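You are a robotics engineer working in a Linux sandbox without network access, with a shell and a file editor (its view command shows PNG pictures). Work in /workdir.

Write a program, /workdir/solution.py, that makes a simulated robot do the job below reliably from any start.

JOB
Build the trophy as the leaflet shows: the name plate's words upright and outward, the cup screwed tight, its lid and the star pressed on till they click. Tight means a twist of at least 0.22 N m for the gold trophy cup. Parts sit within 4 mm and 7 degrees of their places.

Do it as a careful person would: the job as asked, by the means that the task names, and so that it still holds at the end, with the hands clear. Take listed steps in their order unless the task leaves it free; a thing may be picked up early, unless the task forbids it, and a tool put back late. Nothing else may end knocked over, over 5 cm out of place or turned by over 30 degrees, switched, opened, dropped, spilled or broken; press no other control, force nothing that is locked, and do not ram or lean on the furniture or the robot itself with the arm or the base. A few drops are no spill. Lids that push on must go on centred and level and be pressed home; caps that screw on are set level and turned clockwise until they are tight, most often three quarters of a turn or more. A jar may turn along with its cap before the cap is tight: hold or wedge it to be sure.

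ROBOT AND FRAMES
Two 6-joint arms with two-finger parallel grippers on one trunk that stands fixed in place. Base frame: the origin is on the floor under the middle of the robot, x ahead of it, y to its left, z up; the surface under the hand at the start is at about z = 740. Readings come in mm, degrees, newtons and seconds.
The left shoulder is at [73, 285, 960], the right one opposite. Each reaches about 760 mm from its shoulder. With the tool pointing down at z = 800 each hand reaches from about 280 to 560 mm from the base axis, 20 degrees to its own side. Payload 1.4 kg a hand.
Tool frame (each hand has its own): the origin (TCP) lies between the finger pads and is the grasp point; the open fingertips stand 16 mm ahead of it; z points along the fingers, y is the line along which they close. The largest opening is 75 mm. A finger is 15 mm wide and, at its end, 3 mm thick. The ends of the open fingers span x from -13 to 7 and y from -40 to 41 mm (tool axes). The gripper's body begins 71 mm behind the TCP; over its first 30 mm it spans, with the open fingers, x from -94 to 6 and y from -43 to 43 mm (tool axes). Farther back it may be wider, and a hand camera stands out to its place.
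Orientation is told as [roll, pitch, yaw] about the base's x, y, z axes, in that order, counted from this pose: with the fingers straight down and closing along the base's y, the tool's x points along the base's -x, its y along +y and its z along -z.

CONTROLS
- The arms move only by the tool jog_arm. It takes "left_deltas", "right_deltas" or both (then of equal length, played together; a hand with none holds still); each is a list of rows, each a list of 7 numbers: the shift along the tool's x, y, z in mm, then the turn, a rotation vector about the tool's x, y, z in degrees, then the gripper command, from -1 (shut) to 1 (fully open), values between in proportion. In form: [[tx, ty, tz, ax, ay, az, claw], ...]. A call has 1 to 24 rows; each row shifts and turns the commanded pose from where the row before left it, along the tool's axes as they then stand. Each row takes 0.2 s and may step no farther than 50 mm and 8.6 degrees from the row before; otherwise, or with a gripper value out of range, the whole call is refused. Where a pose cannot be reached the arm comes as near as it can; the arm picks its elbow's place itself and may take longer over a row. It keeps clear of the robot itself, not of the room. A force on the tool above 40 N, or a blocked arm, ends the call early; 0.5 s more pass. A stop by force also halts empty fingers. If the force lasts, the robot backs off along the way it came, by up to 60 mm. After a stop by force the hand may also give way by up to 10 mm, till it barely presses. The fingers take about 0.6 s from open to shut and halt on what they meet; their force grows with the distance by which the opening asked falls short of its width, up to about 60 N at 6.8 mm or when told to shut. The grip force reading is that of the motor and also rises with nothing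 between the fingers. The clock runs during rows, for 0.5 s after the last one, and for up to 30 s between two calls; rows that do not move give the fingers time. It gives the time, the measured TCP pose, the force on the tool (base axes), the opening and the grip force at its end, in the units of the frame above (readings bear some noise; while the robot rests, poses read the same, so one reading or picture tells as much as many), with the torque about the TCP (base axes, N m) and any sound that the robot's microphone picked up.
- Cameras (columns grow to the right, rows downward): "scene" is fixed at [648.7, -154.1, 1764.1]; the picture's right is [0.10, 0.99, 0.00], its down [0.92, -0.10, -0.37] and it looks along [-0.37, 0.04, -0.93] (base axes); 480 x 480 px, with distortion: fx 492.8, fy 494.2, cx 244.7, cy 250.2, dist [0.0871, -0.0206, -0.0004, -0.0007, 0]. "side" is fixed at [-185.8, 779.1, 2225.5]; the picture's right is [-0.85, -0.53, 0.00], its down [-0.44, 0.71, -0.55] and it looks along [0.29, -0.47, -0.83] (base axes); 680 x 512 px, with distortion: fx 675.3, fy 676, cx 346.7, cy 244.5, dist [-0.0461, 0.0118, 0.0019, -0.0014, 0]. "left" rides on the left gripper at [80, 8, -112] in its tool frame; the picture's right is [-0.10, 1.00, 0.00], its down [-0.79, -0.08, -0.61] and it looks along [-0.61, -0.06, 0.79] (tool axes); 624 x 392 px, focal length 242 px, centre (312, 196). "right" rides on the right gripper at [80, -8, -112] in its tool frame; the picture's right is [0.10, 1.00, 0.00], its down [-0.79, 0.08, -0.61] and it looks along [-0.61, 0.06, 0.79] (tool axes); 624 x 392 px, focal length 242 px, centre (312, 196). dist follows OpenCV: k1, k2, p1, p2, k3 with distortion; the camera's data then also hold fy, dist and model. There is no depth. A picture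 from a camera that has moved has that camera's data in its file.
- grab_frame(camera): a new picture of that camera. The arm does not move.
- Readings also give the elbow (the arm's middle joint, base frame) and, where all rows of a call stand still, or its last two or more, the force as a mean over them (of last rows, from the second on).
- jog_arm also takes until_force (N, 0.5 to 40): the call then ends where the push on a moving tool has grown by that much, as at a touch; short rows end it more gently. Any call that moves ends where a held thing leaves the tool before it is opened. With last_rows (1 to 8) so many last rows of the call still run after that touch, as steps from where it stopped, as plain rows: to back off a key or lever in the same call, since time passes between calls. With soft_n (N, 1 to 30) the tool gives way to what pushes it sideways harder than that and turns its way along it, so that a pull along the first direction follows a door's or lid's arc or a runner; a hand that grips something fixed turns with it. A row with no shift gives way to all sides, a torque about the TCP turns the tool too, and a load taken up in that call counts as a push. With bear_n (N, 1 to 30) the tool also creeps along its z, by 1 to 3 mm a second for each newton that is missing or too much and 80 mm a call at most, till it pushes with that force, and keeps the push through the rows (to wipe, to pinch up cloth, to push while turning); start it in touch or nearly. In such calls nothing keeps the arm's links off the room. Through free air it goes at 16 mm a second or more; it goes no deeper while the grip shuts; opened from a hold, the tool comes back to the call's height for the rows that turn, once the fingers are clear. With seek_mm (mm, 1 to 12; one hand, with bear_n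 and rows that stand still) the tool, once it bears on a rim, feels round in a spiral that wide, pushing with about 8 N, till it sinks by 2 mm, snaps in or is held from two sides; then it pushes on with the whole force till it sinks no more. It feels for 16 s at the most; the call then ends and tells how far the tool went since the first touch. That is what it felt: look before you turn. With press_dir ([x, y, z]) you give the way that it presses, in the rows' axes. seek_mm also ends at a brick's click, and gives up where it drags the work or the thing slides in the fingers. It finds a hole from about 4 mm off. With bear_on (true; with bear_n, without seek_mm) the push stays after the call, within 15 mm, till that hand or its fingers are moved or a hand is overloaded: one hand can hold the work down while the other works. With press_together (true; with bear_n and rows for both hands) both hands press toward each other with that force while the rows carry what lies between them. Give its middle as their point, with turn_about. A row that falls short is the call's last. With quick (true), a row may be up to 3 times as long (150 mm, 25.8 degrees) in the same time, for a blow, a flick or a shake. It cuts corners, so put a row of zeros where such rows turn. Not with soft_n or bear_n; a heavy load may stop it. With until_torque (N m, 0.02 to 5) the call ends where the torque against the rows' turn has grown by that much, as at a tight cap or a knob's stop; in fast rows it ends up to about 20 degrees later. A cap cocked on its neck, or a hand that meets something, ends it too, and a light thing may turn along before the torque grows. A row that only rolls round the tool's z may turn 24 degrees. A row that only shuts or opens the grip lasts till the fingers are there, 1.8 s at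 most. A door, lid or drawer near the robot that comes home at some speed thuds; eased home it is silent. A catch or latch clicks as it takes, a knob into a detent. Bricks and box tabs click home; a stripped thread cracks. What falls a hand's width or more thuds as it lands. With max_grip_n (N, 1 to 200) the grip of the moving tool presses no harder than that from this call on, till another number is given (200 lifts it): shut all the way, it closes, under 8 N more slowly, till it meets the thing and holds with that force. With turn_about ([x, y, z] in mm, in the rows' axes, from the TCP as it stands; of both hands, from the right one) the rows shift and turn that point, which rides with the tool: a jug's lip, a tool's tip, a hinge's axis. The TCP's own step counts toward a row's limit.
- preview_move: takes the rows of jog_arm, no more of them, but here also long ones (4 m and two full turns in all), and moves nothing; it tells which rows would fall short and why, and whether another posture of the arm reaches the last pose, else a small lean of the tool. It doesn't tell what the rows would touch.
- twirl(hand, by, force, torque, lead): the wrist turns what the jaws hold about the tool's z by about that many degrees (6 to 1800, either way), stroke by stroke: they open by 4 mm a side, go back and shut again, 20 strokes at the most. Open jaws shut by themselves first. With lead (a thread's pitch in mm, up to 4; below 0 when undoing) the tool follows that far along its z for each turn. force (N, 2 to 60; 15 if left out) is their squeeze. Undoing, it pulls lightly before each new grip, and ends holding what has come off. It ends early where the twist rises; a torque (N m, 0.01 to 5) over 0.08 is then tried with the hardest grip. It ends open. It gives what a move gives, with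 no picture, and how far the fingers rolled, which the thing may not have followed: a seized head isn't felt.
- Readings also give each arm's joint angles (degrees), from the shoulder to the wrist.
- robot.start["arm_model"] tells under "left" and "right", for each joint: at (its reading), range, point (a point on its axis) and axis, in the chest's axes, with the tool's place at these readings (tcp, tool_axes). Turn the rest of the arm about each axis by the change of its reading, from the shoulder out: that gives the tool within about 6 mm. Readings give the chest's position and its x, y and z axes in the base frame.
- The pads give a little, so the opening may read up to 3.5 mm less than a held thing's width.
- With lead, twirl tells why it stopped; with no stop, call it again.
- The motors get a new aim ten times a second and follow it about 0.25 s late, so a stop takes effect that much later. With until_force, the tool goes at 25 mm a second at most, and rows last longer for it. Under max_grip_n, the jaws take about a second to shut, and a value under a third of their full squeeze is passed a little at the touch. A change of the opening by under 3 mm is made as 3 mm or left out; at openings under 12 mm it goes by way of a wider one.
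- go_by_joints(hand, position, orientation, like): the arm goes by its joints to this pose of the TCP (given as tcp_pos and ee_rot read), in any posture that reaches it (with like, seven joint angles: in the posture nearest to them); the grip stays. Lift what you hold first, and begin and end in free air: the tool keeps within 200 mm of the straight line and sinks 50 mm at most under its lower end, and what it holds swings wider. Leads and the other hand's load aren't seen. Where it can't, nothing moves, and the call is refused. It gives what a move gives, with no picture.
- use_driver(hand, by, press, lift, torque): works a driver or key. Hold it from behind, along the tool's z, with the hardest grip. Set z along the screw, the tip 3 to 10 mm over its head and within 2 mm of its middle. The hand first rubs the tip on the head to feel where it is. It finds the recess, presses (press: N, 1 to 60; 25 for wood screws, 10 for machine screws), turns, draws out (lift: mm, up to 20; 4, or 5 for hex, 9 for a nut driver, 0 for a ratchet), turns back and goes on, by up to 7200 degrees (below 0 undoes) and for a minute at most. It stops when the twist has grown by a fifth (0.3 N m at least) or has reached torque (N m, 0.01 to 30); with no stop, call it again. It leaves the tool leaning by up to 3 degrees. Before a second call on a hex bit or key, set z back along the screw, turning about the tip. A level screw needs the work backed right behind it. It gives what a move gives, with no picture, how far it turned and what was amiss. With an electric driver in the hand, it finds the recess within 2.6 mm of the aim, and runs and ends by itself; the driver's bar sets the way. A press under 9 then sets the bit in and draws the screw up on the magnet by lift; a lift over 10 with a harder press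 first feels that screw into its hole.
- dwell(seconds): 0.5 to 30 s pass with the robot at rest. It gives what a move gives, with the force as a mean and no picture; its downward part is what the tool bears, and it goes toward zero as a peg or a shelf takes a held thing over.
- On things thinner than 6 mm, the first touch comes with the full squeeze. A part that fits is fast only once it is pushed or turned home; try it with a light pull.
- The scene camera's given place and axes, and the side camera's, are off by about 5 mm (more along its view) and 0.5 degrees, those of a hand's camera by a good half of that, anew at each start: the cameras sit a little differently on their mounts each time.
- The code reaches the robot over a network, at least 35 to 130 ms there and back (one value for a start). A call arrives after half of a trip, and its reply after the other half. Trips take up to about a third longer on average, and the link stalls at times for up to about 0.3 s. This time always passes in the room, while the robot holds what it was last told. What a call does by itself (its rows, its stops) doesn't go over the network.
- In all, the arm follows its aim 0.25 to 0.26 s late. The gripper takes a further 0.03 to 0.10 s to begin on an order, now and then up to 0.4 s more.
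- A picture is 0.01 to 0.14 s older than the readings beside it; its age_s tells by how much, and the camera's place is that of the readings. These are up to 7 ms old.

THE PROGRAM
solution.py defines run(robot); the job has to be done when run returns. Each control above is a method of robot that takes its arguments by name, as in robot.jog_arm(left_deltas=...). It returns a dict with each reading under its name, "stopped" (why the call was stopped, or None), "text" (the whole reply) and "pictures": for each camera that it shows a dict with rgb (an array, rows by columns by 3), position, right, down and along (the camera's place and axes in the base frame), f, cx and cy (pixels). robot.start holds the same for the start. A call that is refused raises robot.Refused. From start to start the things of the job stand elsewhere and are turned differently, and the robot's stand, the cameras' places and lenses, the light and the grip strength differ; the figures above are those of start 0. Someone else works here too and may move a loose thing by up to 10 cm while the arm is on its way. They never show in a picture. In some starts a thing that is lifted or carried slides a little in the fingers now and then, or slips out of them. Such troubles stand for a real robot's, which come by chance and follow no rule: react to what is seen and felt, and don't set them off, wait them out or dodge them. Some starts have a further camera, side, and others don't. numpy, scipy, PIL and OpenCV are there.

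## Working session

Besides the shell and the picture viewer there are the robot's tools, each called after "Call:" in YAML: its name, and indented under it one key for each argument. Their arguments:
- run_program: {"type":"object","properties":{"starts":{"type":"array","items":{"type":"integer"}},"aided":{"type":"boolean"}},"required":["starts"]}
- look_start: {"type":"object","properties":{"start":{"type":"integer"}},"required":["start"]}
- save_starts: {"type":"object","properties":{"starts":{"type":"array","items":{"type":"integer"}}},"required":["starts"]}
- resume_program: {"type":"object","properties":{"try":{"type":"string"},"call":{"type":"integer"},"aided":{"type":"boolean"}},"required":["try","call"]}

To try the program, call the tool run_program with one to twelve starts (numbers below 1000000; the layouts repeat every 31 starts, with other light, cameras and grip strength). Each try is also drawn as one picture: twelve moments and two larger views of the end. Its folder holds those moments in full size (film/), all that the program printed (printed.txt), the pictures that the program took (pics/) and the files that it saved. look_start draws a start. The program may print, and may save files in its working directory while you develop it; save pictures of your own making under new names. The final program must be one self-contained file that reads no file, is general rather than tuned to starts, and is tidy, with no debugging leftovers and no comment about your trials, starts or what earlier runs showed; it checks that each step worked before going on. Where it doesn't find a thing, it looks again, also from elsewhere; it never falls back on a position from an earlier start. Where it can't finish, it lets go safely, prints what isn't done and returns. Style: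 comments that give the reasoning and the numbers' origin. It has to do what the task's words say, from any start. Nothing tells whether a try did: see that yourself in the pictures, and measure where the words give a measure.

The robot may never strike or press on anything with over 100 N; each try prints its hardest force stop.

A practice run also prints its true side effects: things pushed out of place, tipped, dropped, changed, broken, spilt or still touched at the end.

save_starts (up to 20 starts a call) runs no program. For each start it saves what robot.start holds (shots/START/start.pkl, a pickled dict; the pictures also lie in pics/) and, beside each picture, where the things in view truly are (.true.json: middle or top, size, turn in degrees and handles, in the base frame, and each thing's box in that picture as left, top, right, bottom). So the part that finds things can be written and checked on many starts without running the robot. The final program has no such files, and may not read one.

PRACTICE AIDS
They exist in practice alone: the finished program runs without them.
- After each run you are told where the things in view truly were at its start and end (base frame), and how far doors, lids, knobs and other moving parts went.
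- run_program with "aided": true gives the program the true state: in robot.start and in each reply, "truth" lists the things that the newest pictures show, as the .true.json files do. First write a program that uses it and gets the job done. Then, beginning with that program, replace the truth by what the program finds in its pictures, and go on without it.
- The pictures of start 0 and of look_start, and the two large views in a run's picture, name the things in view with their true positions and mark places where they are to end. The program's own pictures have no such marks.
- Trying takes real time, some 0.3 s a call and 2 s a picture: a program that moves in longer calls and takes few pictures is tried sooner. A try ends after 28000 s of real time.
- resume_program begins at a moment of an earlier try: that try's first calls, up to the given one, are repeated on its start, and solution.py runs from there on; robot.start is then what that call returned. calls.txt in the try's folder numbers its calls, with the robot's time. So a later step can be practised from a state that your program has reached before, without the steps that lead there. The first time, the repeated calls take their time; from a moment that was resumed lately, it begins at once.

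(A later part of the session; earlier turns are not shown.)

```bash
cd /workdir; cat src/e_find.py src/g_room.py
```

```text
# ---------------------------------------------------------------------------------------------
# Finding things on the table, and measuring the arms' errors by them.
# ---------------------------------------------------------------------------------------------

KIT = ('base', 'rack', 'drum', 'dish', 'column', 'top', 'stem', 'cup', 'lid', 'star')
ROUND = KIT[2:-1]
STANDING = (10, 10, 10, 0.02, 0.02, 0.02)       # spreads for View.fit: a round part on the table
TURNED = (10, 10, 10, 0.02, 0.02, 10)           # the same for a thing whose heading shows
SYMMETRY = {'base': 4, 'rack': 2, 'stand': 2, 'star': 5}      # headings with nearly the same outline


def merit(view, model, fit):
    """0 to 1: how well edges and colours together bear a fit out."""
    return np.sqrt(fit.support * view.likeness(model.moved(fit.pose)))


def sightings(view, name, near=None, within=None):
    """Tries the thing on every patch of its colour. Returns (merit, pose) pairs, the best first."""
    model = MODELS[name]
    rest = STAR_LYING if name == 'star' else np.eye(4)
    body = Model(model.pieces[0]).moved(rest)
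    colour, folds = body.pieces[0][0].colour, SYMMETRY.get(name, 0)
    found = []
    for middle, area, long_axis in view.blobs([colour]):
        spot = view.on_level(middle, TABLE + body.middle[2]) - body.middle * Z
        if norm(spot - place(view.pose)) > 1600 or (near is not None and norm((spot - near)[:2]) > within):
            continue
        yaws = np.arange(0, 360 / folds, 12) if folds else [0]
        if folds == 2:
            yaws = [heading(np.subtract(*view.on_level([middle + long_axis, middle], TABLE)))]
        guesses = [shift(spot) @ turn(Z, yaw) for yaw in yaws]
        outline = cv2.convexHull(view.pixels(carry(guesses[0], body.points)).astype(np.float32))
        if not 0.3 < area / max(cv2.contourArea(outline), 1) < 1.8:
            continue
        guess = max(guesses, key=lambda T: view.likeness(body.moved(T)))
        if view.likeness(body.moved(guess)) < 0.35:
            continue
        spread = TURNED if folds else STANDING
        fit = view.fit(body if folds else model, guess, spread, 7)
        if folds:
            poses = [fit.pose @ turn(Z, 360 * k / folds) @ rest for k in range(folds)]
            fits = [view.fit(model, T, spread) for T in poses]
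            fit = max(fits, key=lambda f: merit(view, model, f))
        found.append((merit(view, model, fit), on_table(view, model, fit.pose, rest)))
    return sorted(found, key=lambda pair: -pair[0])


def on_table(view, model, T, rest):
    """Slides a fitted pose along the line of sight till the thing rests on the table."""
    way = carry(T, model.middle) - place(view.pose)
    return shift(way * (TABLE + rest[2, 3] - T[2, 3]) / way[2]) @ T


def identify(views, names):
    """The pose of each thing of the kit, by vote over the pictures. No two share a spot."""
    spots, votes = [], []
    for view, name in itertools.product(views, names):
        for score, T in sightings(view, name):
            middle = carry(T, MODELS[name].middle)[:2]
            k = next((k for k, spot in enumerate(spots) if norm(spot - middle) < 25), len(spots))
            if score > 0.5:
                spots += [middle] * (k == len(spots))
                votes.append((name, k, score ** 4, T))
    tally = np.zeros((len(names), len(spots)))
    for name, k, weight, _ in votes:
        tally[names.index(name), k] += weight
    poses = {}
    for row, k in zip(*linear_sum_assignment(-tally)):
        own = [(weight, T) for name, spot, weight, T in votes if (name, spot) == (names[row], k)]
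        if tally[row, k] > 0.4:
            poses[names[row]] = max((T for _, T in own), key=lambda T: sum(
                weight * np.exp(-norm(place(T) - place(U)) / 5 - norm(rotvec(T @ inverse(U))) / 10) for weight, U in own))
    return poses


class Rig:
    """Where an arm's tool and camera truly are, given the joint angles that it reads.

    The errors are six joint offsets, a shift of the shoulder, a shift of the tool and a turn of
    the camera. Their spreads follow the job sheet: 2 to 6 degrees, mostly in the wrist.
    """

    SPREAD = np.r_[1.5, 1.5, 1.5, 5, 3, 3, [15] * 3, [0.5] * 3, [0.3] * 3]
    SAG = np.array([0, 0.4, 0.3, 0.9, 2.4, 0]) / 300    # degrees per mm of the hand's lever, measured

    def __init__(self, side):
        self.side, self.mount, self.errors = side, MOUNTS[side], np.zeros(len(self.SPREAD))

    def sag(self, q):
        tool, places, axes = chain(self.side, q)
        weight_at = place(tool @ shift(-44, 0, -90))
        return self.SAG * (np.cross(axes, weight_at[..., None, :] - places) @ -Z)

    def tool(self, q, errors=None):
        e = self.errors if errors is None else errors
        return shift(e[6:9]) @ chain(self.side, q + e[:6] + self.sag(q))[0] @ shift(e[9:12])

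    def joints(self, T):
        e = self.errors
        q = solve_joints(self.side, shift(-e[6:9]) @ T @ shift(-e[9:12])) - e[:6]
        return q - self.sag(q - self.sag(q))

    def camera(self, q, errors=None):
        e = self.errors if errors is None else errors
        return self.tool(q, e) @ twist(e[12:]) @ self.mount

    def measure_mount(self, views):
        """The open fingers show where the camera sits (about 3 mm and 0.3 degrees off its drawing)."""
        fits = [view.posed(MOUNTS[self.side]).fit(fingers(75), np.eye(4), [3] * 3 + [0.3] * 3, 14, PALM)
                for view in views]
        poses = np.array([fit.pose for fit in fits])
        self.mount = inverse(shift(np.median(place(poses), 0)) @ twist(np.median(rotvec(poses), 0))) @ MOUNTS[self.side]


def adjust(rigs, marks, spread, pictures, tolerance):
    """One robust step of bundle adjustment on the rigs' errors and the marks' places.

    marks: (present places, expected places); spread: of the expected ones, per axis.
    pictures: (rig, joint angles, [(mark's index, its place in the camera frame, covariance)]).
    Each picture is also allowed its own 1 mm and 0.15 degrees, for sag and play in the joints.
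    """
    places, expected = marks
    n = len(Rig.SPREAD)
    state = np.concatenate([rig.errors for rig in rigs] + [(places - expected).ravel()])
    H = np.diag(1 / np.concatenate([Rig.SPREAD] * len(rigs) + [spread] * len(places)) ** 2.0)
    g = -H @ state
    for rig, q, seen in pictures:
        if not seen:
            continue
        index, points, covariances = (np.array(column) for column in zip(*seen))
        C, first = rig.camera(q), n * rigs.index(rig)
        world = carry(C, points)
        misfit = world - places[index]
        J = np.zeros((len(seen), 3, len(state)))
        for k, nudge in enumerate(np.eye(n) * 0.01):
            J[:, :, first + k] = (carry(rig.camera(q, rig.errors + nudge), points) - world) / 0.01
        play = np.vstack([np.c_[np.eye(3), np.radians(0.15) * np.cross(np.eye(3), p - place(C))] for p in world])
        S = play @ play.T
        for k, covariance in enumerate(C[:3, :3] @ covariances @ C[:3, :3].T):
            rows = slice(3 * k, 3 * k + 3)
            J[k, :, n * len(rigs) + 3 * index[k]:][:, :3] = -np.eye(3)
            distance = misfit[k] @ np.linalg.solve(covariance + tolerance ** 2 * np.eye(3), misfit[k])
            S[rows, rows] += covariance * (1 + distance) ** 2
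        J = J.reshape(-1, len(state))
        weighted = np.linalg.solve(S, J).T
        H, g = H + weighted @ J, g - weighted @ misfit.ravel()
    step = np.linalg.solve(H, g)
    for k, rig in enumerate(rigs):
        rig.errors = rig.errors + step[n * k:n * k + n]
    places += step[n * len(rigs):].reshape(-1, 3)


def small_blobs(view):
    """Middles (pixels) of the patches that have the size of a part, from the stem to the base."""
    found = []
    for middle, area, _ in view.blobs([GREY, GOLD, RED, BLUE]):
        distance = norm(view.on_level(middle, TABLE) - place(view.pose))
        if 300 < area * (distance / view.f) ** 2 < 20000 and distance < 1600:
            found.append(middle)
    return np.reshape(found, (-1, 2))


def align_roughly(rig, views, marks):
    """Brings a hand's pictures into line with the marks that the fixed camera has found."""
    pairs = [(view, small_blobs(view)) for view in views]
    pairs = [(view, view.posed(np.eye(4)).rays(blobs)) for view, blobs in pairs if len(blobs)]
    wrists = np.mgrid[-10:10.1:2, -8:8.1:2, -8:8.1:2].reshape(3, -1).T
    score = np.zeros(len(wrists))
    for view, rays in pairs:
        C = inverse(rig.camera(view.reading + np.c_[0 * wrists, wrists]))
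        ways = marks @ C[:, :3, :3].transpose(0, 2, 1) + place(C)[:, None]
        cosines = (ways / norm(ways, axis=2, keepdims=True) @ rays.T).max(1)
        score += np.exp((cosines - 1) / np.radians(2.5) ** 2).sum(1)
    rig.errors[3:6] += wrists[score.argmax()]
    places = marks.copy()
    for tolerance in (20, 20, 15, 10, 7, 5, 5):
        pictures = []
        for view, rays in pairs:
            ways = carry(inverse(rig.camera(view.reading)), places)
            nearest = (ways / norm(ways, axis=1, keepdims=True) @ rays.T).argmax(0)
            pictures.append((rig, view.reading, [(k, ray * norm(ways[k]), 16 * np.eye(3) + 1e5 * np.outer(ray, ray))
                                                 for k, ray in zip(nearest, rays)]))
        adjust([rig], (places, marks), [6, 6, 10], pictures, tolerance)


def calibrate(surveys, poses):
    """Refines the rigs and the things' poses by the edges in all pictures; surveys: {rig: views}."""
    names = list(poses)
    expected = np.array([carry(poses[name], MODELS[name].middle) for name in names])
    places = expected.copy()
    for reach in (8, 3):
        pictures, turns = [], {name: [0.0] for name in names}
        for rig, views in surveys.items():
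            for view in views:
                view, seen = view.posed(rig.camera(view.reading)), []
                for k, name in enumerate(names):
                    model, R = MODELS[name], view.pose[:3, :3]
                    others = sum((MODELS[other].moved(poses[other]) for other in names if other != name and
                                  norm(place(poses[other]) - places[k]) < 150), Model())
                    fit = view.fit(model, poses[name], TURNED if name in SYMMETRY else STANDING, reach, others)
                    if merit(view, model, fit) > 0.55:
                        point = carry(inverse(view.pose) @ fit.pose, model.middle)
                        # Blur may make a small thing look a few percent larger or smaller: nearer or farther.
                        covariance = R.T @ np.linalg.inv(fit.information[:3, :3] + 1e-4 * np.eye(3)) @ R
                        seen.append((k, point, covariance + 0.04 ** 2 * np.outer(point, point) + 0.1 * np.eye(3)))
                        turns[name].append(rotvec(fit.pose @ inverse(poses[name]))[2])
                pictures.append((rig, view.reading, seen))
        for tolerance in (6, 3, 2, 2):
            adjust(list(surveys), (places, expected), [50, 50, 0.3], pictures, tolerance)
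        for k, name in enumerate(names):
            T = turn(Z, np.median(turns[name])) @ poses[name]
            poses[name] = shift((places[k] - carry(T, MODELS[name].middle)) * [1, 1, 0]) @ T
    return pictures


# ---------------------------------------------------------------------------------------------
# Free space, and ways through it.
# ---------------------------------------------------------------------------------------------

def hand_spheres(side, opening):
    """Centres (tool frame) and radii of spheres that wrap the fingers, body, wrist and camera."""
    half = np.array(Finger(FINGER).corners)
    half = np.vstack([*half, *(half[:-1] + half[1:]) / 2]) + [0, opening / 2, 0]
    spheres = [(*p, 0) for p in np.vstack([half, half * [1, -1, 1]])]
    spheres += [(x, y, -80, 26) for x in (-72, -40, -10) for y in (-36, 0, 36)]
    spheres += [(-44, 0, -125, 36), (-44, 0, -165, 36), (80, 8 * side, -112, 24), (35, 0, -118, 14)]
    return np.array(spheres, float)


def cylinder_gap(points, x, y, radius, top):
    out, up = np.hypot(points[..., 0] - x, points[..., 1] - y) - radius, points[..., 2] - top
    return np.hypot(np.maximum(out, 0), np.maximum(up, 0)) + np.minimum(np.maximum(out, up), 0)


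def facing(side, point, tilt, yaw=0.0):
    """A tool pose at the point: leaning away from the arm by tilt, then turned about the vertical."""
    return shift(point) @ turn(Z, heading(point - shoulder(side)) + yaw) @ turn(Y, -np.asarray(tilt)) @ DOWN


def polar(side, bearing, radius, z):
    return carry(turn(Z, bearing), radius * X) + shoulder(side) * [1, 1, 0] + z * Z


class Room:
    """Where the table lies, and what stands on or behind it."""

    CELL, CORNER, CELLS = 10.0, np.array([0.0, -900.0]), (110, 180)     # a grid over the arms' reach

    def __init__(self, arms):
        self.arms, self.posts = arms, {}        # posts: name -> [(x, y, radius, top)]
        self.centres = np.moveaxis(np.indices(self.CELLS), 0, -1) * self.CELL + self.CORNER
        self.walls = self.boards = np.full(self.CELLS, 999.0)
        self.table = np.zeros(self.CELLS)

    def lookup(self, grid, points):
        cells = np.clip((points[..., :2] - self.CORNER) / self.CELL + 0.5, 0, np.array(self.CELLS) - 1).astype(int)
        return grid[cells[..., 0], cells[..., 1]]

    def chart(self, views):
        """Table top is what shows green in at least two pictures; what rises behind it is in the way."""
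        points, votes = np.dstack([self.centres, np.full(self.CELLS, TABLE)]), np.zeros(self.CELLS)
        for view in views:
            uv = view.pixels(points)
            green = cv2.erode((view.labels == GREEN).astype(np.uint8), np.ones((3, 3)))
            votes += cv2.remap(green, uv.astype(np.float32), None, cv2.INTER_NEAREST) * view.shows(uv)
        disc = cv2.getStructuringElement(cv2.MORPH_ELLIPSE, (13, 13))       # fills in the parts' footprints
        table = cv2.morphologyEx((votes >= 2).astype(np.uint8), cv2.MORPH_OPEN, np.ones((3, 3)))
        patches = cv2.connectedComponents(cv2.morphologyEx(table, cv2.MORPH_CLOSE, disc))[1]
        table = (patches == np.bincount(patches[patches > 0]).argmax()).astype(np.uint8)
        behind = (table == 0) & np.any([self.lookup(cv2.erode(table, np.ones((5, 5))), u * self.centres)
                                        for u in np.linspace(0.2, 1, 30)], axis=0)
        within = cv2.fillConvexPoly(np.zeros_like(table), cv2.convexHull(cv2.findNonZero(table)), 1)
        within = cv2.erode(within, np.ones((5, 5))) > 0

        def distance(blocked):
            inner, outer = (cv2.distanceTransform(m.astype(np.uint8), cv2.DIST_L2, 5) for m in (blocked, ~blocked))
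            return self.CELL * np.minimum(outer - inner, 99)

        self.walls, self.boards, self.table = distance(behind & ~within), distance(behind & within), distance(table == 0)

    def gap(self, points, skip=()):
        """Distance of points from the walls, the leaflet and all things but those in skip."""
        height = points[..., 2] - TABLE
        # The leaflet stands on the table, 265 mm high, and leans back by a third of that.
        gap = np.minimum(self.lookup(self.walls, points),
                         np.maximum(self.lookup(self.boards, points) + 0.3 * height, height - 275))
        for name, posts in self.posts.items():
            for post in posts if name not in skip else ():
                gap = np.minimum(gap, cylinder_gap(points, *post))
        return gap

    def body(self, arm, q, opening, load=None):
        """Spheres (centres for each posture, radii) of an arm with its hand and load."""
        spheres = hand_spheres(arm.side, opening)
        if load is not None:
            spheres = np.vstack([spheres, np.c_[load, np.zeros(len(load))]])
        tool, places, _ = chain(arm.side, q + arm.rig.errors[:6])
        hand = spheres[:, :3] @ np.swapaxes(tool[..., :3, :3], -1, -2) + place(tool)[..., None, :]
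        links = [places[..., k, :] * (1 - u) + places[..., k + 1, :] * u for k in (1, 2) for u in (0.25, 0.5, 0.75, 1)]
        centres = np.concatenate([hand, np.stack(links, -2)], -2) + arm.rig.errors[6:9]
        return centres, np.r_[spheres[:, 3], [40] * len(links)]

    def clearance(self, arm, q, opening, load=None, skip=(), floor=True):
        """The least gap round the arm for each posture in q. Without floor, fingers and load may touch the table."""
        q = np.nan_to_num(q)
        centres, radii = self.body(arm, q, opening, load)
        gap = np.minimum(self.gap(centres, skip), np.where(floor | (radii > 0), centres[..., 2] - TABLE, 999))
        # The robot's shelf and shoulders, both where they are and where its controller keeps off them.
        drawn = (chain(arm.side, q)[0] @ inverse(arm.rig.tool(q)))[..., None, :3, :]
        for points in (centres, (drawn[..., :3] @ centres[..., None])[..., 0] + drawn[..., 3]):
            own = np.maximum(points[..., 0] - 160, points[..., 2] - 845)
            for side in (1, -1):
                own = np.minimum(own, cylinder_gap(points, *shoulder(side)[:2], 60, 1000))
            gap[..., :-8] = np.minimum(gap, own)[..., :-8]
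        other = next(a for a in self.arms if a is not arm)
        theirs, their_radii = self.body(other, other.q, other.opening)
        for centre, radius in zip(theirs[-21::2], their_radii[-21::2]):
            gap = np.minimum(gap, norm(centres - centre, axis=-1) - radius - 25)
        return (gap - radii).min(-1)

    def route(self, arm, goal, load=None):
        """Joint-space corners of the shortest of some ways to the goal that keeps 25 mm clear."""
        start, side = arm.q, arm.side
        stations = [(radius, z, tilt) for z, tilt in ((880, 0), (880, 30), (960, 10), (1020, 20), (1100, 35), (1180, 50))
                    for radius in (260, 340, 420, 500)]
        bends = arm.rig.joints(np.array([facing(side, polar(side, 0, r, z), tilt) for r, z, tilt in stations]))
        ways = [[goal]]
        for bend in bends[leeway(bends) > 3]:
            a, m, b = (np.r_[q[0], bend[1:4], q[4:]] for q in (start, (start + goal) / 2, goal))
            level = [np.r_[q[0], bend[1:]] for q in (start, goal)]
            ways += [[a, goal], [m, goal], [b, goal], [a, b, goal], [*level, goal]]

        def dense(way):
            corners = np.vstack([start, way])
            return np.vstack([np.linspace(p, q, int(abs(q - p).max() / 2.5) + 2) for p, q in zip(corners, corners[1:])])

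        best = (-np.inf, None)
        for way in sorted(ways, key=lambda way: norm(np.diff([start, *way], axis=0) * [2, 1, 1, 0.6, 0.6, 0.3], axis=1).sum()):
            path = dense(way)
            gaps = self.clearance(arm, path, arm.opening, load)
            travelled = np.r_[0, np.cumsum(norm(np.diff(place(chain(side, path)[0]), axis=0), axis=1))]
            # Near its ends a way can't be asked to keep much clearer than the ends themselves.
            needed = np.minimum(25, np.minimum(gaps[0] + 0.15 * travelled, gaps[-1] + 0.15 * (travelled[-1] - travelled)) - 4)
            best = max(best, ((gaps - needed).min(), way), key=lambda option: option[0])
            if best[0] >= 0:
                break
        if best[0] < -15:
            raise Trouble(f'there is no clear way for the {arm.name} arm')
        return best[1]
```

```bash
cd /workdir; cat src/h_bench.py src/i_hands.py
```

```text
# ---------------------------------------------------------------------------------------------
# The bench: what is known of the things on it, and how to look at them.
# ---------------------------------------------------------------------------------------------

# Each part's pose in the finished trophy, from the leaflet and the parts' heights.
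SEATS = {'plate': shift(0, -46.6, 5), 'drum': shift(0, 0, 30), 'dish': shift(0, 0, 48), 'column': shift(0, 0, 52),
         'top': shift(0, 0, 116), 'stem': shift(0, 0, 132), 'cup': shift(0, 0, 160), 'lid': shift(0, 0, 212),
         'star': shift(0, 0, 234)}

# Viewpoints for measuring an arm: bearing from the line to the parts, radius, height, tilt, swing, roll.
# They stay above the rod (z = 909) and bring every joint into play.
SURVEY = [(0, 250, 1000, 0, 0, 0), (22, 360, 965, 5, 0, -10), (28, 300, 970, 0, 0, -60), (15, 340, 980, 15, -30, -25),
          (0, 420, 965, 22, 0, 0), (-15, 340, 980, 15, 30, 25), (-25, 330, 970, 0, 0, 60), (-20, 370, 965, 5, 0, 10),
          (-8, 400, 965, 12, -15, 80), (8, 400, 965, 12, 15, -80), (0, 330, 1060, 20, 0, 0)]


class Bench:
    def __init__(self, robot):
        self.link = Link(robot)
        self.arms = [Arm(self.link, 'left'), Arm(self.link, 'right')]
        self.room = Room(self.arms)
        self.poses, self.built = {}, []         # loose things' poses; the parts that are on the base

    def model(self, name):
        if name == 'base':
            return sum((MODELS[part].moved(SEATS[part]) for part in self.built), MODELS['base'])
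        return MODELS[name]

    def top(self, name):
        return carry(self.poses[name], self.model(name).points)[:, 2].max()

    def note(self, name, pose):
        """Records where a thing now stands (None: nowhere), for finding it and for keeping clear of it."""
        posts = self.room.posts
        for key in (name, 'rod') if name == 'base' else (name,):
            self.poses.pop(key, None)
            posts.pop(key, None)
        if pose is None:
            return
        self.poses[name] = pose
        if name == 'base':
            stack = max([0] + [place(SEATS[part])[2] + MODELS[part].points[:, 2].max() for part in self.built if part != 'plate'])
            posts[name] = [(*carry(pose, [x, y, 0])[:2], 34, TABLE + 41) for x in (-22, 22) for y in (-25, 22)]
            posts['rod'] = [(*pose[:2, 3], 10, TABLE + ROD_TIP), (*pose[:2, 3], 29, TABLE + stack)]
        elif name in ('stand', 'plate'):
            length, radius = (58, 24) if name == 'stand' else (24, 10)
            posts[name] = [(*carry(pose, MODELS[name].middle + x * X)[:2], radius, self.top(name))
                           for x in np.linspace(-length, length, 5)]
        else:
            middle = carry(pose, MODELS[name].middle)[:2]
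            posts[name] = [(*middle, norm(carry(pose, MODELS[name].points)[:, :2] - middle, axis=1).max(), self.top(name))]

    def load(self, arm):
        """Some points on the held thing, in the tool frame."""
        if arm.held:
            points = self.model(arm.held).points
            return carry(arm.hold, points[::len(points) // 60 + 1])

    def travel(self, arm, goal):
        q = arm.rig.joints(goal)
        if leeway(q) < 0:
            raise Trouble(f'the {arm.name} arm cannot reach that far')
        arm.swing(self.room.route(arm, q, self.load(arm)), 22 if arm.held else 36)

    def park(self, arm):
        """Takes an arm high and to its own side, out of the other's way."""
        home = facing(arm.side, polar(arm.side, 22 * arm.side, 270, 1070), 25)
        if norm(place(arm.pose) - place(home)) > 25:
            self.travel(arm, home)

    def use(self, arm):
        for other in self.arms:
            if other is not arm:
                self.park(other)

    def tour(self, arm, target, viewpoints):
        """Pictures of the table round the target from those viewpoints that are free."""
        views = []
        for bearing, radius, z, tilt, swing, roll in viewpoints:
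            point = polar(arm.side, heading(target - shoulder(arm.side)) + bearing, radius, z)
            goal = facing(arm.side, point, tilt) @ turn(X, -swing) @ turn(Z, -roll)
            q = arm.rig.joints(goal)
            if leeway(q) > 2 and self.room.clearance(arm, q, arm.opening, self.load(arm)) > 20:
                self.travel(arm, goal)
                views.append(arm.look())
        return views

    def survey(self):
        """Finds the kit, and measures both arms against it."""
        for arm in self.arms:
            arm.resync()
            arm.open(75)
        # Until the things are known, nothing may sweep lower than the rod's tip.
        self.room.posts['unknown'] = [(450, 0, 600, TABLE + ROD_TIP)]
        for arm in self.arms:
            self.park(arm)
        scene = View(self.link.robot.grab_frame(camera='scene')['pictures']['scene'])
        marks = scene.on_level(small_blobs(scene), TABLE + 12)
        marks = marks[(marks[:, 0] > 180) & (norm(marks[:, :2], axis=1) < 850)]
        if len(marks) < 3:
            raise Trouble('the parts are not in view')
        surveys = {}
        for arm in self.arms:
            views = surveys[arm.rig] = self.tour(arm, np.median(marks, 0), SURVEY)
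            self.park(arm)
            arm.table_hue = np.median([view.table_hue for view in views], 0)
            arm.rig.measure_mount(views[::2])
            for view in views:
                arm.covered(view)
            align_roughly(arm.rig, views, marks)
        poses = identify([view.posed(rig.camera(view.reading)) for rig in surveys for view in surveys[rig]], KIT)
        calibrate(surveys, poses)
        self.room.chart([scene] + [view.posed(rig.camera(view.reading)) for rig in surveys for view in surveys[rig]])
        del self.room.posts['unknown']
        self.enter(poses)

    def enter(self, poses):
        for name, pose in poses.items():
            if name == 'rack':
                self.note('plate', pose @ PLATE_IN_STAND)
            self.note('stand' if name == 'rack' else name, pose)

    def observe(self, arm):
        """Takes a picture, and measures in it how the held thing sits in the fingers."""
        view = arm.look()
        if arm.held:
            model, own = self.model(arm.held), view.posed(arm.rig.mount)
            # The jaws centre a thing, but it may slide along the pads and swivel between them.
            swivel = 2 if arm.held in ROUND else 0.4
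            fit = own.fit(model, arm.hold, (2, 0.5, 1.5, 0.5, swivel, 0.5), 8)
            print('    hold', arm.held, round(fit.support, 2), round(merit(own, model, fit), 2), place(fit.pose) - place(arm.hold), rotvec(fit.pose @ inverse(arm.hold)), arm.opening)  #DBG
            if fit.support < 0.35:
                raise Trouble(f'the {arm.held} is not in the fingers as it should be')
            arm.hold = fit.pose
            held = model.moved(view.pose @ inverse(arm.rig.mount) @ arm.hold)
            view.cover += held
            view.paint(held, view.labels, colour=UNSEEN)
        return view

    def sight(self, view, name):
        """The pose that a picture gives a thing near its noted place, or None if it isn't there."""
        model, guess, company = self.model(name), self.poses[name], (name,)
        if name == 'plate' and guess[2, 2] > 0.9:
            model, company = MODELS['rack'].moved(inverse(PLATE_IN_STAND)), ('plate', 'stand')
        others = sum((self.model(other).moved(T) for other, T in self.poses.items()
                      if other not in company and norm(place(T) - place(guess)) < 170), Model())
        spin = 0.02 if name in ROUND and abs(guess[2, 2]) > 0.99 else 8
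        fit = view.fit(model, guess, (10, 10, 1.5, 0.15, 0.15, spin), 16, others)
        print('    sight', name, round(fit.support, 2), round(merit(view, model, fit), 2), place(fit.pose) - place(guess), rotvec(fit.pose @ inverse(guess)))  #DBG
        if merit(view, model, fit) < 0.5:
            return None
        self.note(name, at([*fit.pose[:2, 3], guess[2, 3]], turn(Z, rotvec(fit.pose @ inverse(guess))[2]) @ guess))
        return fit.pose

    def locate(self, arm, name):
        """A thing's pose, from a fresh picture."""
        pose = self.sight(self.observe(arm), name)
        if pose is None:
            raise Trouble(f'the {name} is not where it was')
        return pose


# ---------------------------------------------------------------------------------------------
# Fetching things and setting them down.
# ---------------------------------------------------------------------------------------------

# Where the pads meet a part: the height on its axis, how far ahead of the TCP, the part's width
# there, the squeeze in N, the least height of the fingertips, and the tool's turns about the axis
# and leans from it. The plate's leans are those that keep the hand off the rod behind its holder.
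ANY_WAY = np.arange(0, 360, 15)
Grip = namedtuple('Grip', 'height ahead width squeeze floor spins leans', defaults=(ANY_WAY, np.arange(0, 360, 5)))
GRIPS = {'base': [Grip(125, 0, 6, 60, 60)],
         'plate': [Grip(33, 9, 62, 15, 27, [90], np.arange(40, 120, 5)),
                   Grip(33, 9, 2, 30, 27, [0, 180], np.r_[-50:-10:5, 60])],
         'drum': [Grip(9, 9, 55.7, 40, 1)],
         'dish': [Grip(4, 11, 53.6, 40, 0)],
         'column': [Grip(60, 0, 39.1, 30, 20)],
         'top': [Grip(10, 9, 47.7, 40, 1)],
         'stem': [Grip(26, 4, 24, 40, 6)],
         'cup': [Grip(54, 2, 55.2, 40, 20)],
         'lid': [Grip(26, 8, 15.8, 40, 19)],
         'star': [Grip(21, 11, 22.3, 20, 0, [90, 270])]}
FINGERTIP = np.array([[x, 0, FINGER[-1][0], 1] for x in FINGER[-1][1:3]])
BASE_WEIGHT = 8.0                               # N, as the arm felt it

# A way to move a thing: the arm, its grip, the tool's pose in the thing's frame, and where to.
Plan = namedtuple('Plan', 'cost arm grip tool target')


def fingertip_height(tools):
    return (tools[..., 2, :] @ FINGERTIP.T).min(-1)


def backed(tools, top):
    """The tool poses drawn back along their own axes, till the fingertips are 22 mm over that height."""
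    length = np.clip((top + 22 - fingertip_height(tools)) / np.maximum(-tools[..., 2, 2], 0.1), 35, 110)
    return tools @ shift(-length[..., None] * Z)


def tools_for(grip, pose):
    """Tool poses for this grip on a thing: the jaws close level, and the fingers point downward."""
    pad = shift(0.45 * grip.ahead - 4, 0, grip.ahead)           # on the finger's slanting middle line
    tools = pose @ shift(0, 0, grip.height) @ turn(Z, grip.spins)[:, None] @ turn(Y, -grip.leans) @ DOWN @ inverse(pad)
    tools = tools[(abs(tools[..., 2, 1]) < 0.06) & (tools[..., 2, 2] < -0.45)]
    floor = pose[2, 3] + grip.floor if pose[2, 2] > 0.9 else TABLE
    return shift(np.maximum(floor - fingertip_height(tools), 0)[:, None] * Z) @ tools


class Handler(Bench):
    def strain(self, arm, stages, opening, skip):
        """How awkward it is to lead the tool through these stages (each an array of poses); inf if it can't."""
        q = arm.rig.joints(np.array(stages))
        spare = leeway(q).min(0)
        cost = np.full(len(spare), np.inf)
        q, spare, able = q[:, spare > 1.5], spare[spare > 1.5], spare > 1.5
        if able.any():
            gap = self.room.clearance(arm, q, opening, skip=skip, floor=False).min(0)
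            cost[able] = (np.maximum(14 - spare, 0) / 5) ** 2 + ((q[0, :, 4] - 90) / 30) ** 2 + (q[0, :, 5] / 80) ** 2 + \
                np.where(gap > 1, (np.maximum(15 - gap, 0) / 7) ** 2, np.inf)
        return cost

    def plan(self, name, targets, prices=0.0, rises=(0, 30), skip=(), lean=60, arms=None):
        """The easiest way to take a thing and bring it to one of the target poses, each with its price.

        rises: the heights over a target through which it has to pass. lean: the most that the tool
        may lean from the vertical there. Returns None if there is no way.
        """
        best, pose = Plan(np.inf, *[None] * 4), self.poses[name]
        own = (name, 'rod') if name == 'base' else (name, 'stand') if name == 'plate' else (name,)
        for arm, grip in itertools.product(arms or self.arms, GRIPS[name]):
            opening, tools = min(grip.width + 24, 75), tools_for(grip, pose)
            if not len(tools):
                continue
            taking = self.strain(arm, [tools, backed(tools, self.top(name)), shift(20 * Z) @ tools], opening, own)
            tools, taking = inverse(pose) @ tools[taking < np.inf], taking[taking < np.inf]
            leans = np.degrees(np.arccos(np.clip(-targets[:, 2, :3] @ tools[:, :3, 2].T, -1, 1)))
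            least = np.where(leans <= lean + 1, np.reshape(prices, (-1, 1)) + taking + (leans / 25) ** 2, np.inf)
            order = np.argsort(least, axis=None)
            for first in range(0, min(len(order), 40000), 500):
                m, n = np.unravel_index(order[first:first + 500], least.shape)
                if least[m[0], n[0]] >= best.cost:
                    break
                ends = targets[m] @ tools[n]
                stages = [shift(rise * Z) @ ends for rise in rises] + [shift(rises[0] * Z) @ ends @ shift(-50 * Z)]
                cost = least[m, n] + self.strain(arm, stages, opening, (*own, *skip))
                k = cost.argmin()
                if cost[k] < best.cost:
                    best = Plan(cost[k], arm, grip, tools[n[k]], targets[m[k]])
        return best if best.arm else None

    def close_on(self, arm, name, grip, goal, top):
        """Goes in from the backed-off pose and shuts the jaws on the thing."""
        arm.settle(backed(goal, top), tries=1)
        arm.line(goal @ shift(-14 * Z))
        arm.nudge(goal @ shift(-14 * Z))
        arm.line(goal, pace=5, free=False)
        width = arm.shut(grip.squeeze)
        print('    shut', name, width, place(arm.pose) - place(goal), rotvec(arm.pose @ inverse(goal)))  #DBG
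        # The pads give by up to 3.5 mm.
        if not max(grip.width - 4.5, 0.5) < width < grip.width + 2.5:
            self.let_go(arm, top)
            raise Trouble(f'the fingers did not close on the {name} as they should')

    def fetch(self, name, plan):
        """Looks at the thing from close by, takes it, and lifts it clear."""
        arm = plan.arm
        self.use(arm)
        arm.open(plan.grip.width + 24)
        self.travel(arm, backed(self.poses[name] @ plan.tool, self.top(name)))
        pose = self.locate(arm, name)
        self.close_on(arm, name, plan.grip, pose @ plan.tool, self.top(name))
        hold = inverse(arm.pose) @ pose
        arm.held, arm.hold = name, shift(-carry(hold, plan.grip.height * Z)[1] * Y) @ hold
        self.note(name, None)
        arm.push = BASE_WEIGHT * Z * (name == 'base')
        arm.line(shift(20 * Z) @ arm.pose, pace=6)
        self.observe(arm)

    def let_go(self, arm, top):
        """Opens the fingers and draws them back till they are over that height."""
        arm.open(arm.opening + 20)
        away = np.array([between(arm.pose, backed(arm.pose, top), part) for part in np.linspace(0.2, 1, 9)])
        arm.line(away[max(np.cumprod(leeway(arm.rig.joints(away)) > 1).sum() - 1, 0)])

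    def set_down(self, arm, target):
        name = arm.held
        self.travel(arm, shift(25 * Z) @ target @ inverse(arm.hold))
        self.observe(arm)
        goal = target @ inverse(arm.hold)
        arm.settle(shift(8 * Z) @ goal, tries=1)
        arm.line(shift(-2 * Z) @ goal, pace=3, free=False)
        if arm.push.any():
            arm.press(0)
        self.note(name, target)
        self.let_go(arm, self.top(name))
        self.locate(arm, name)

    def free_spots(self, name, radius):
        """Places on the table with room for a thing of that radius, and the room to spare at each."""
        spots = np.dstack([self.room.centres, np.full(Room.CELLS, TABLE)])[::2, ::2].reshape(-1, 3)
        skip = (name, 'rod') if name == 'base' else (name,)
        spare = np.minimum(self.room.gap(spots, skip), 3 * (self.room.lookup(self.room.table, spots) - radius) + radius) - radius
        return spots[spare > 15], spare[spare > 15]
```

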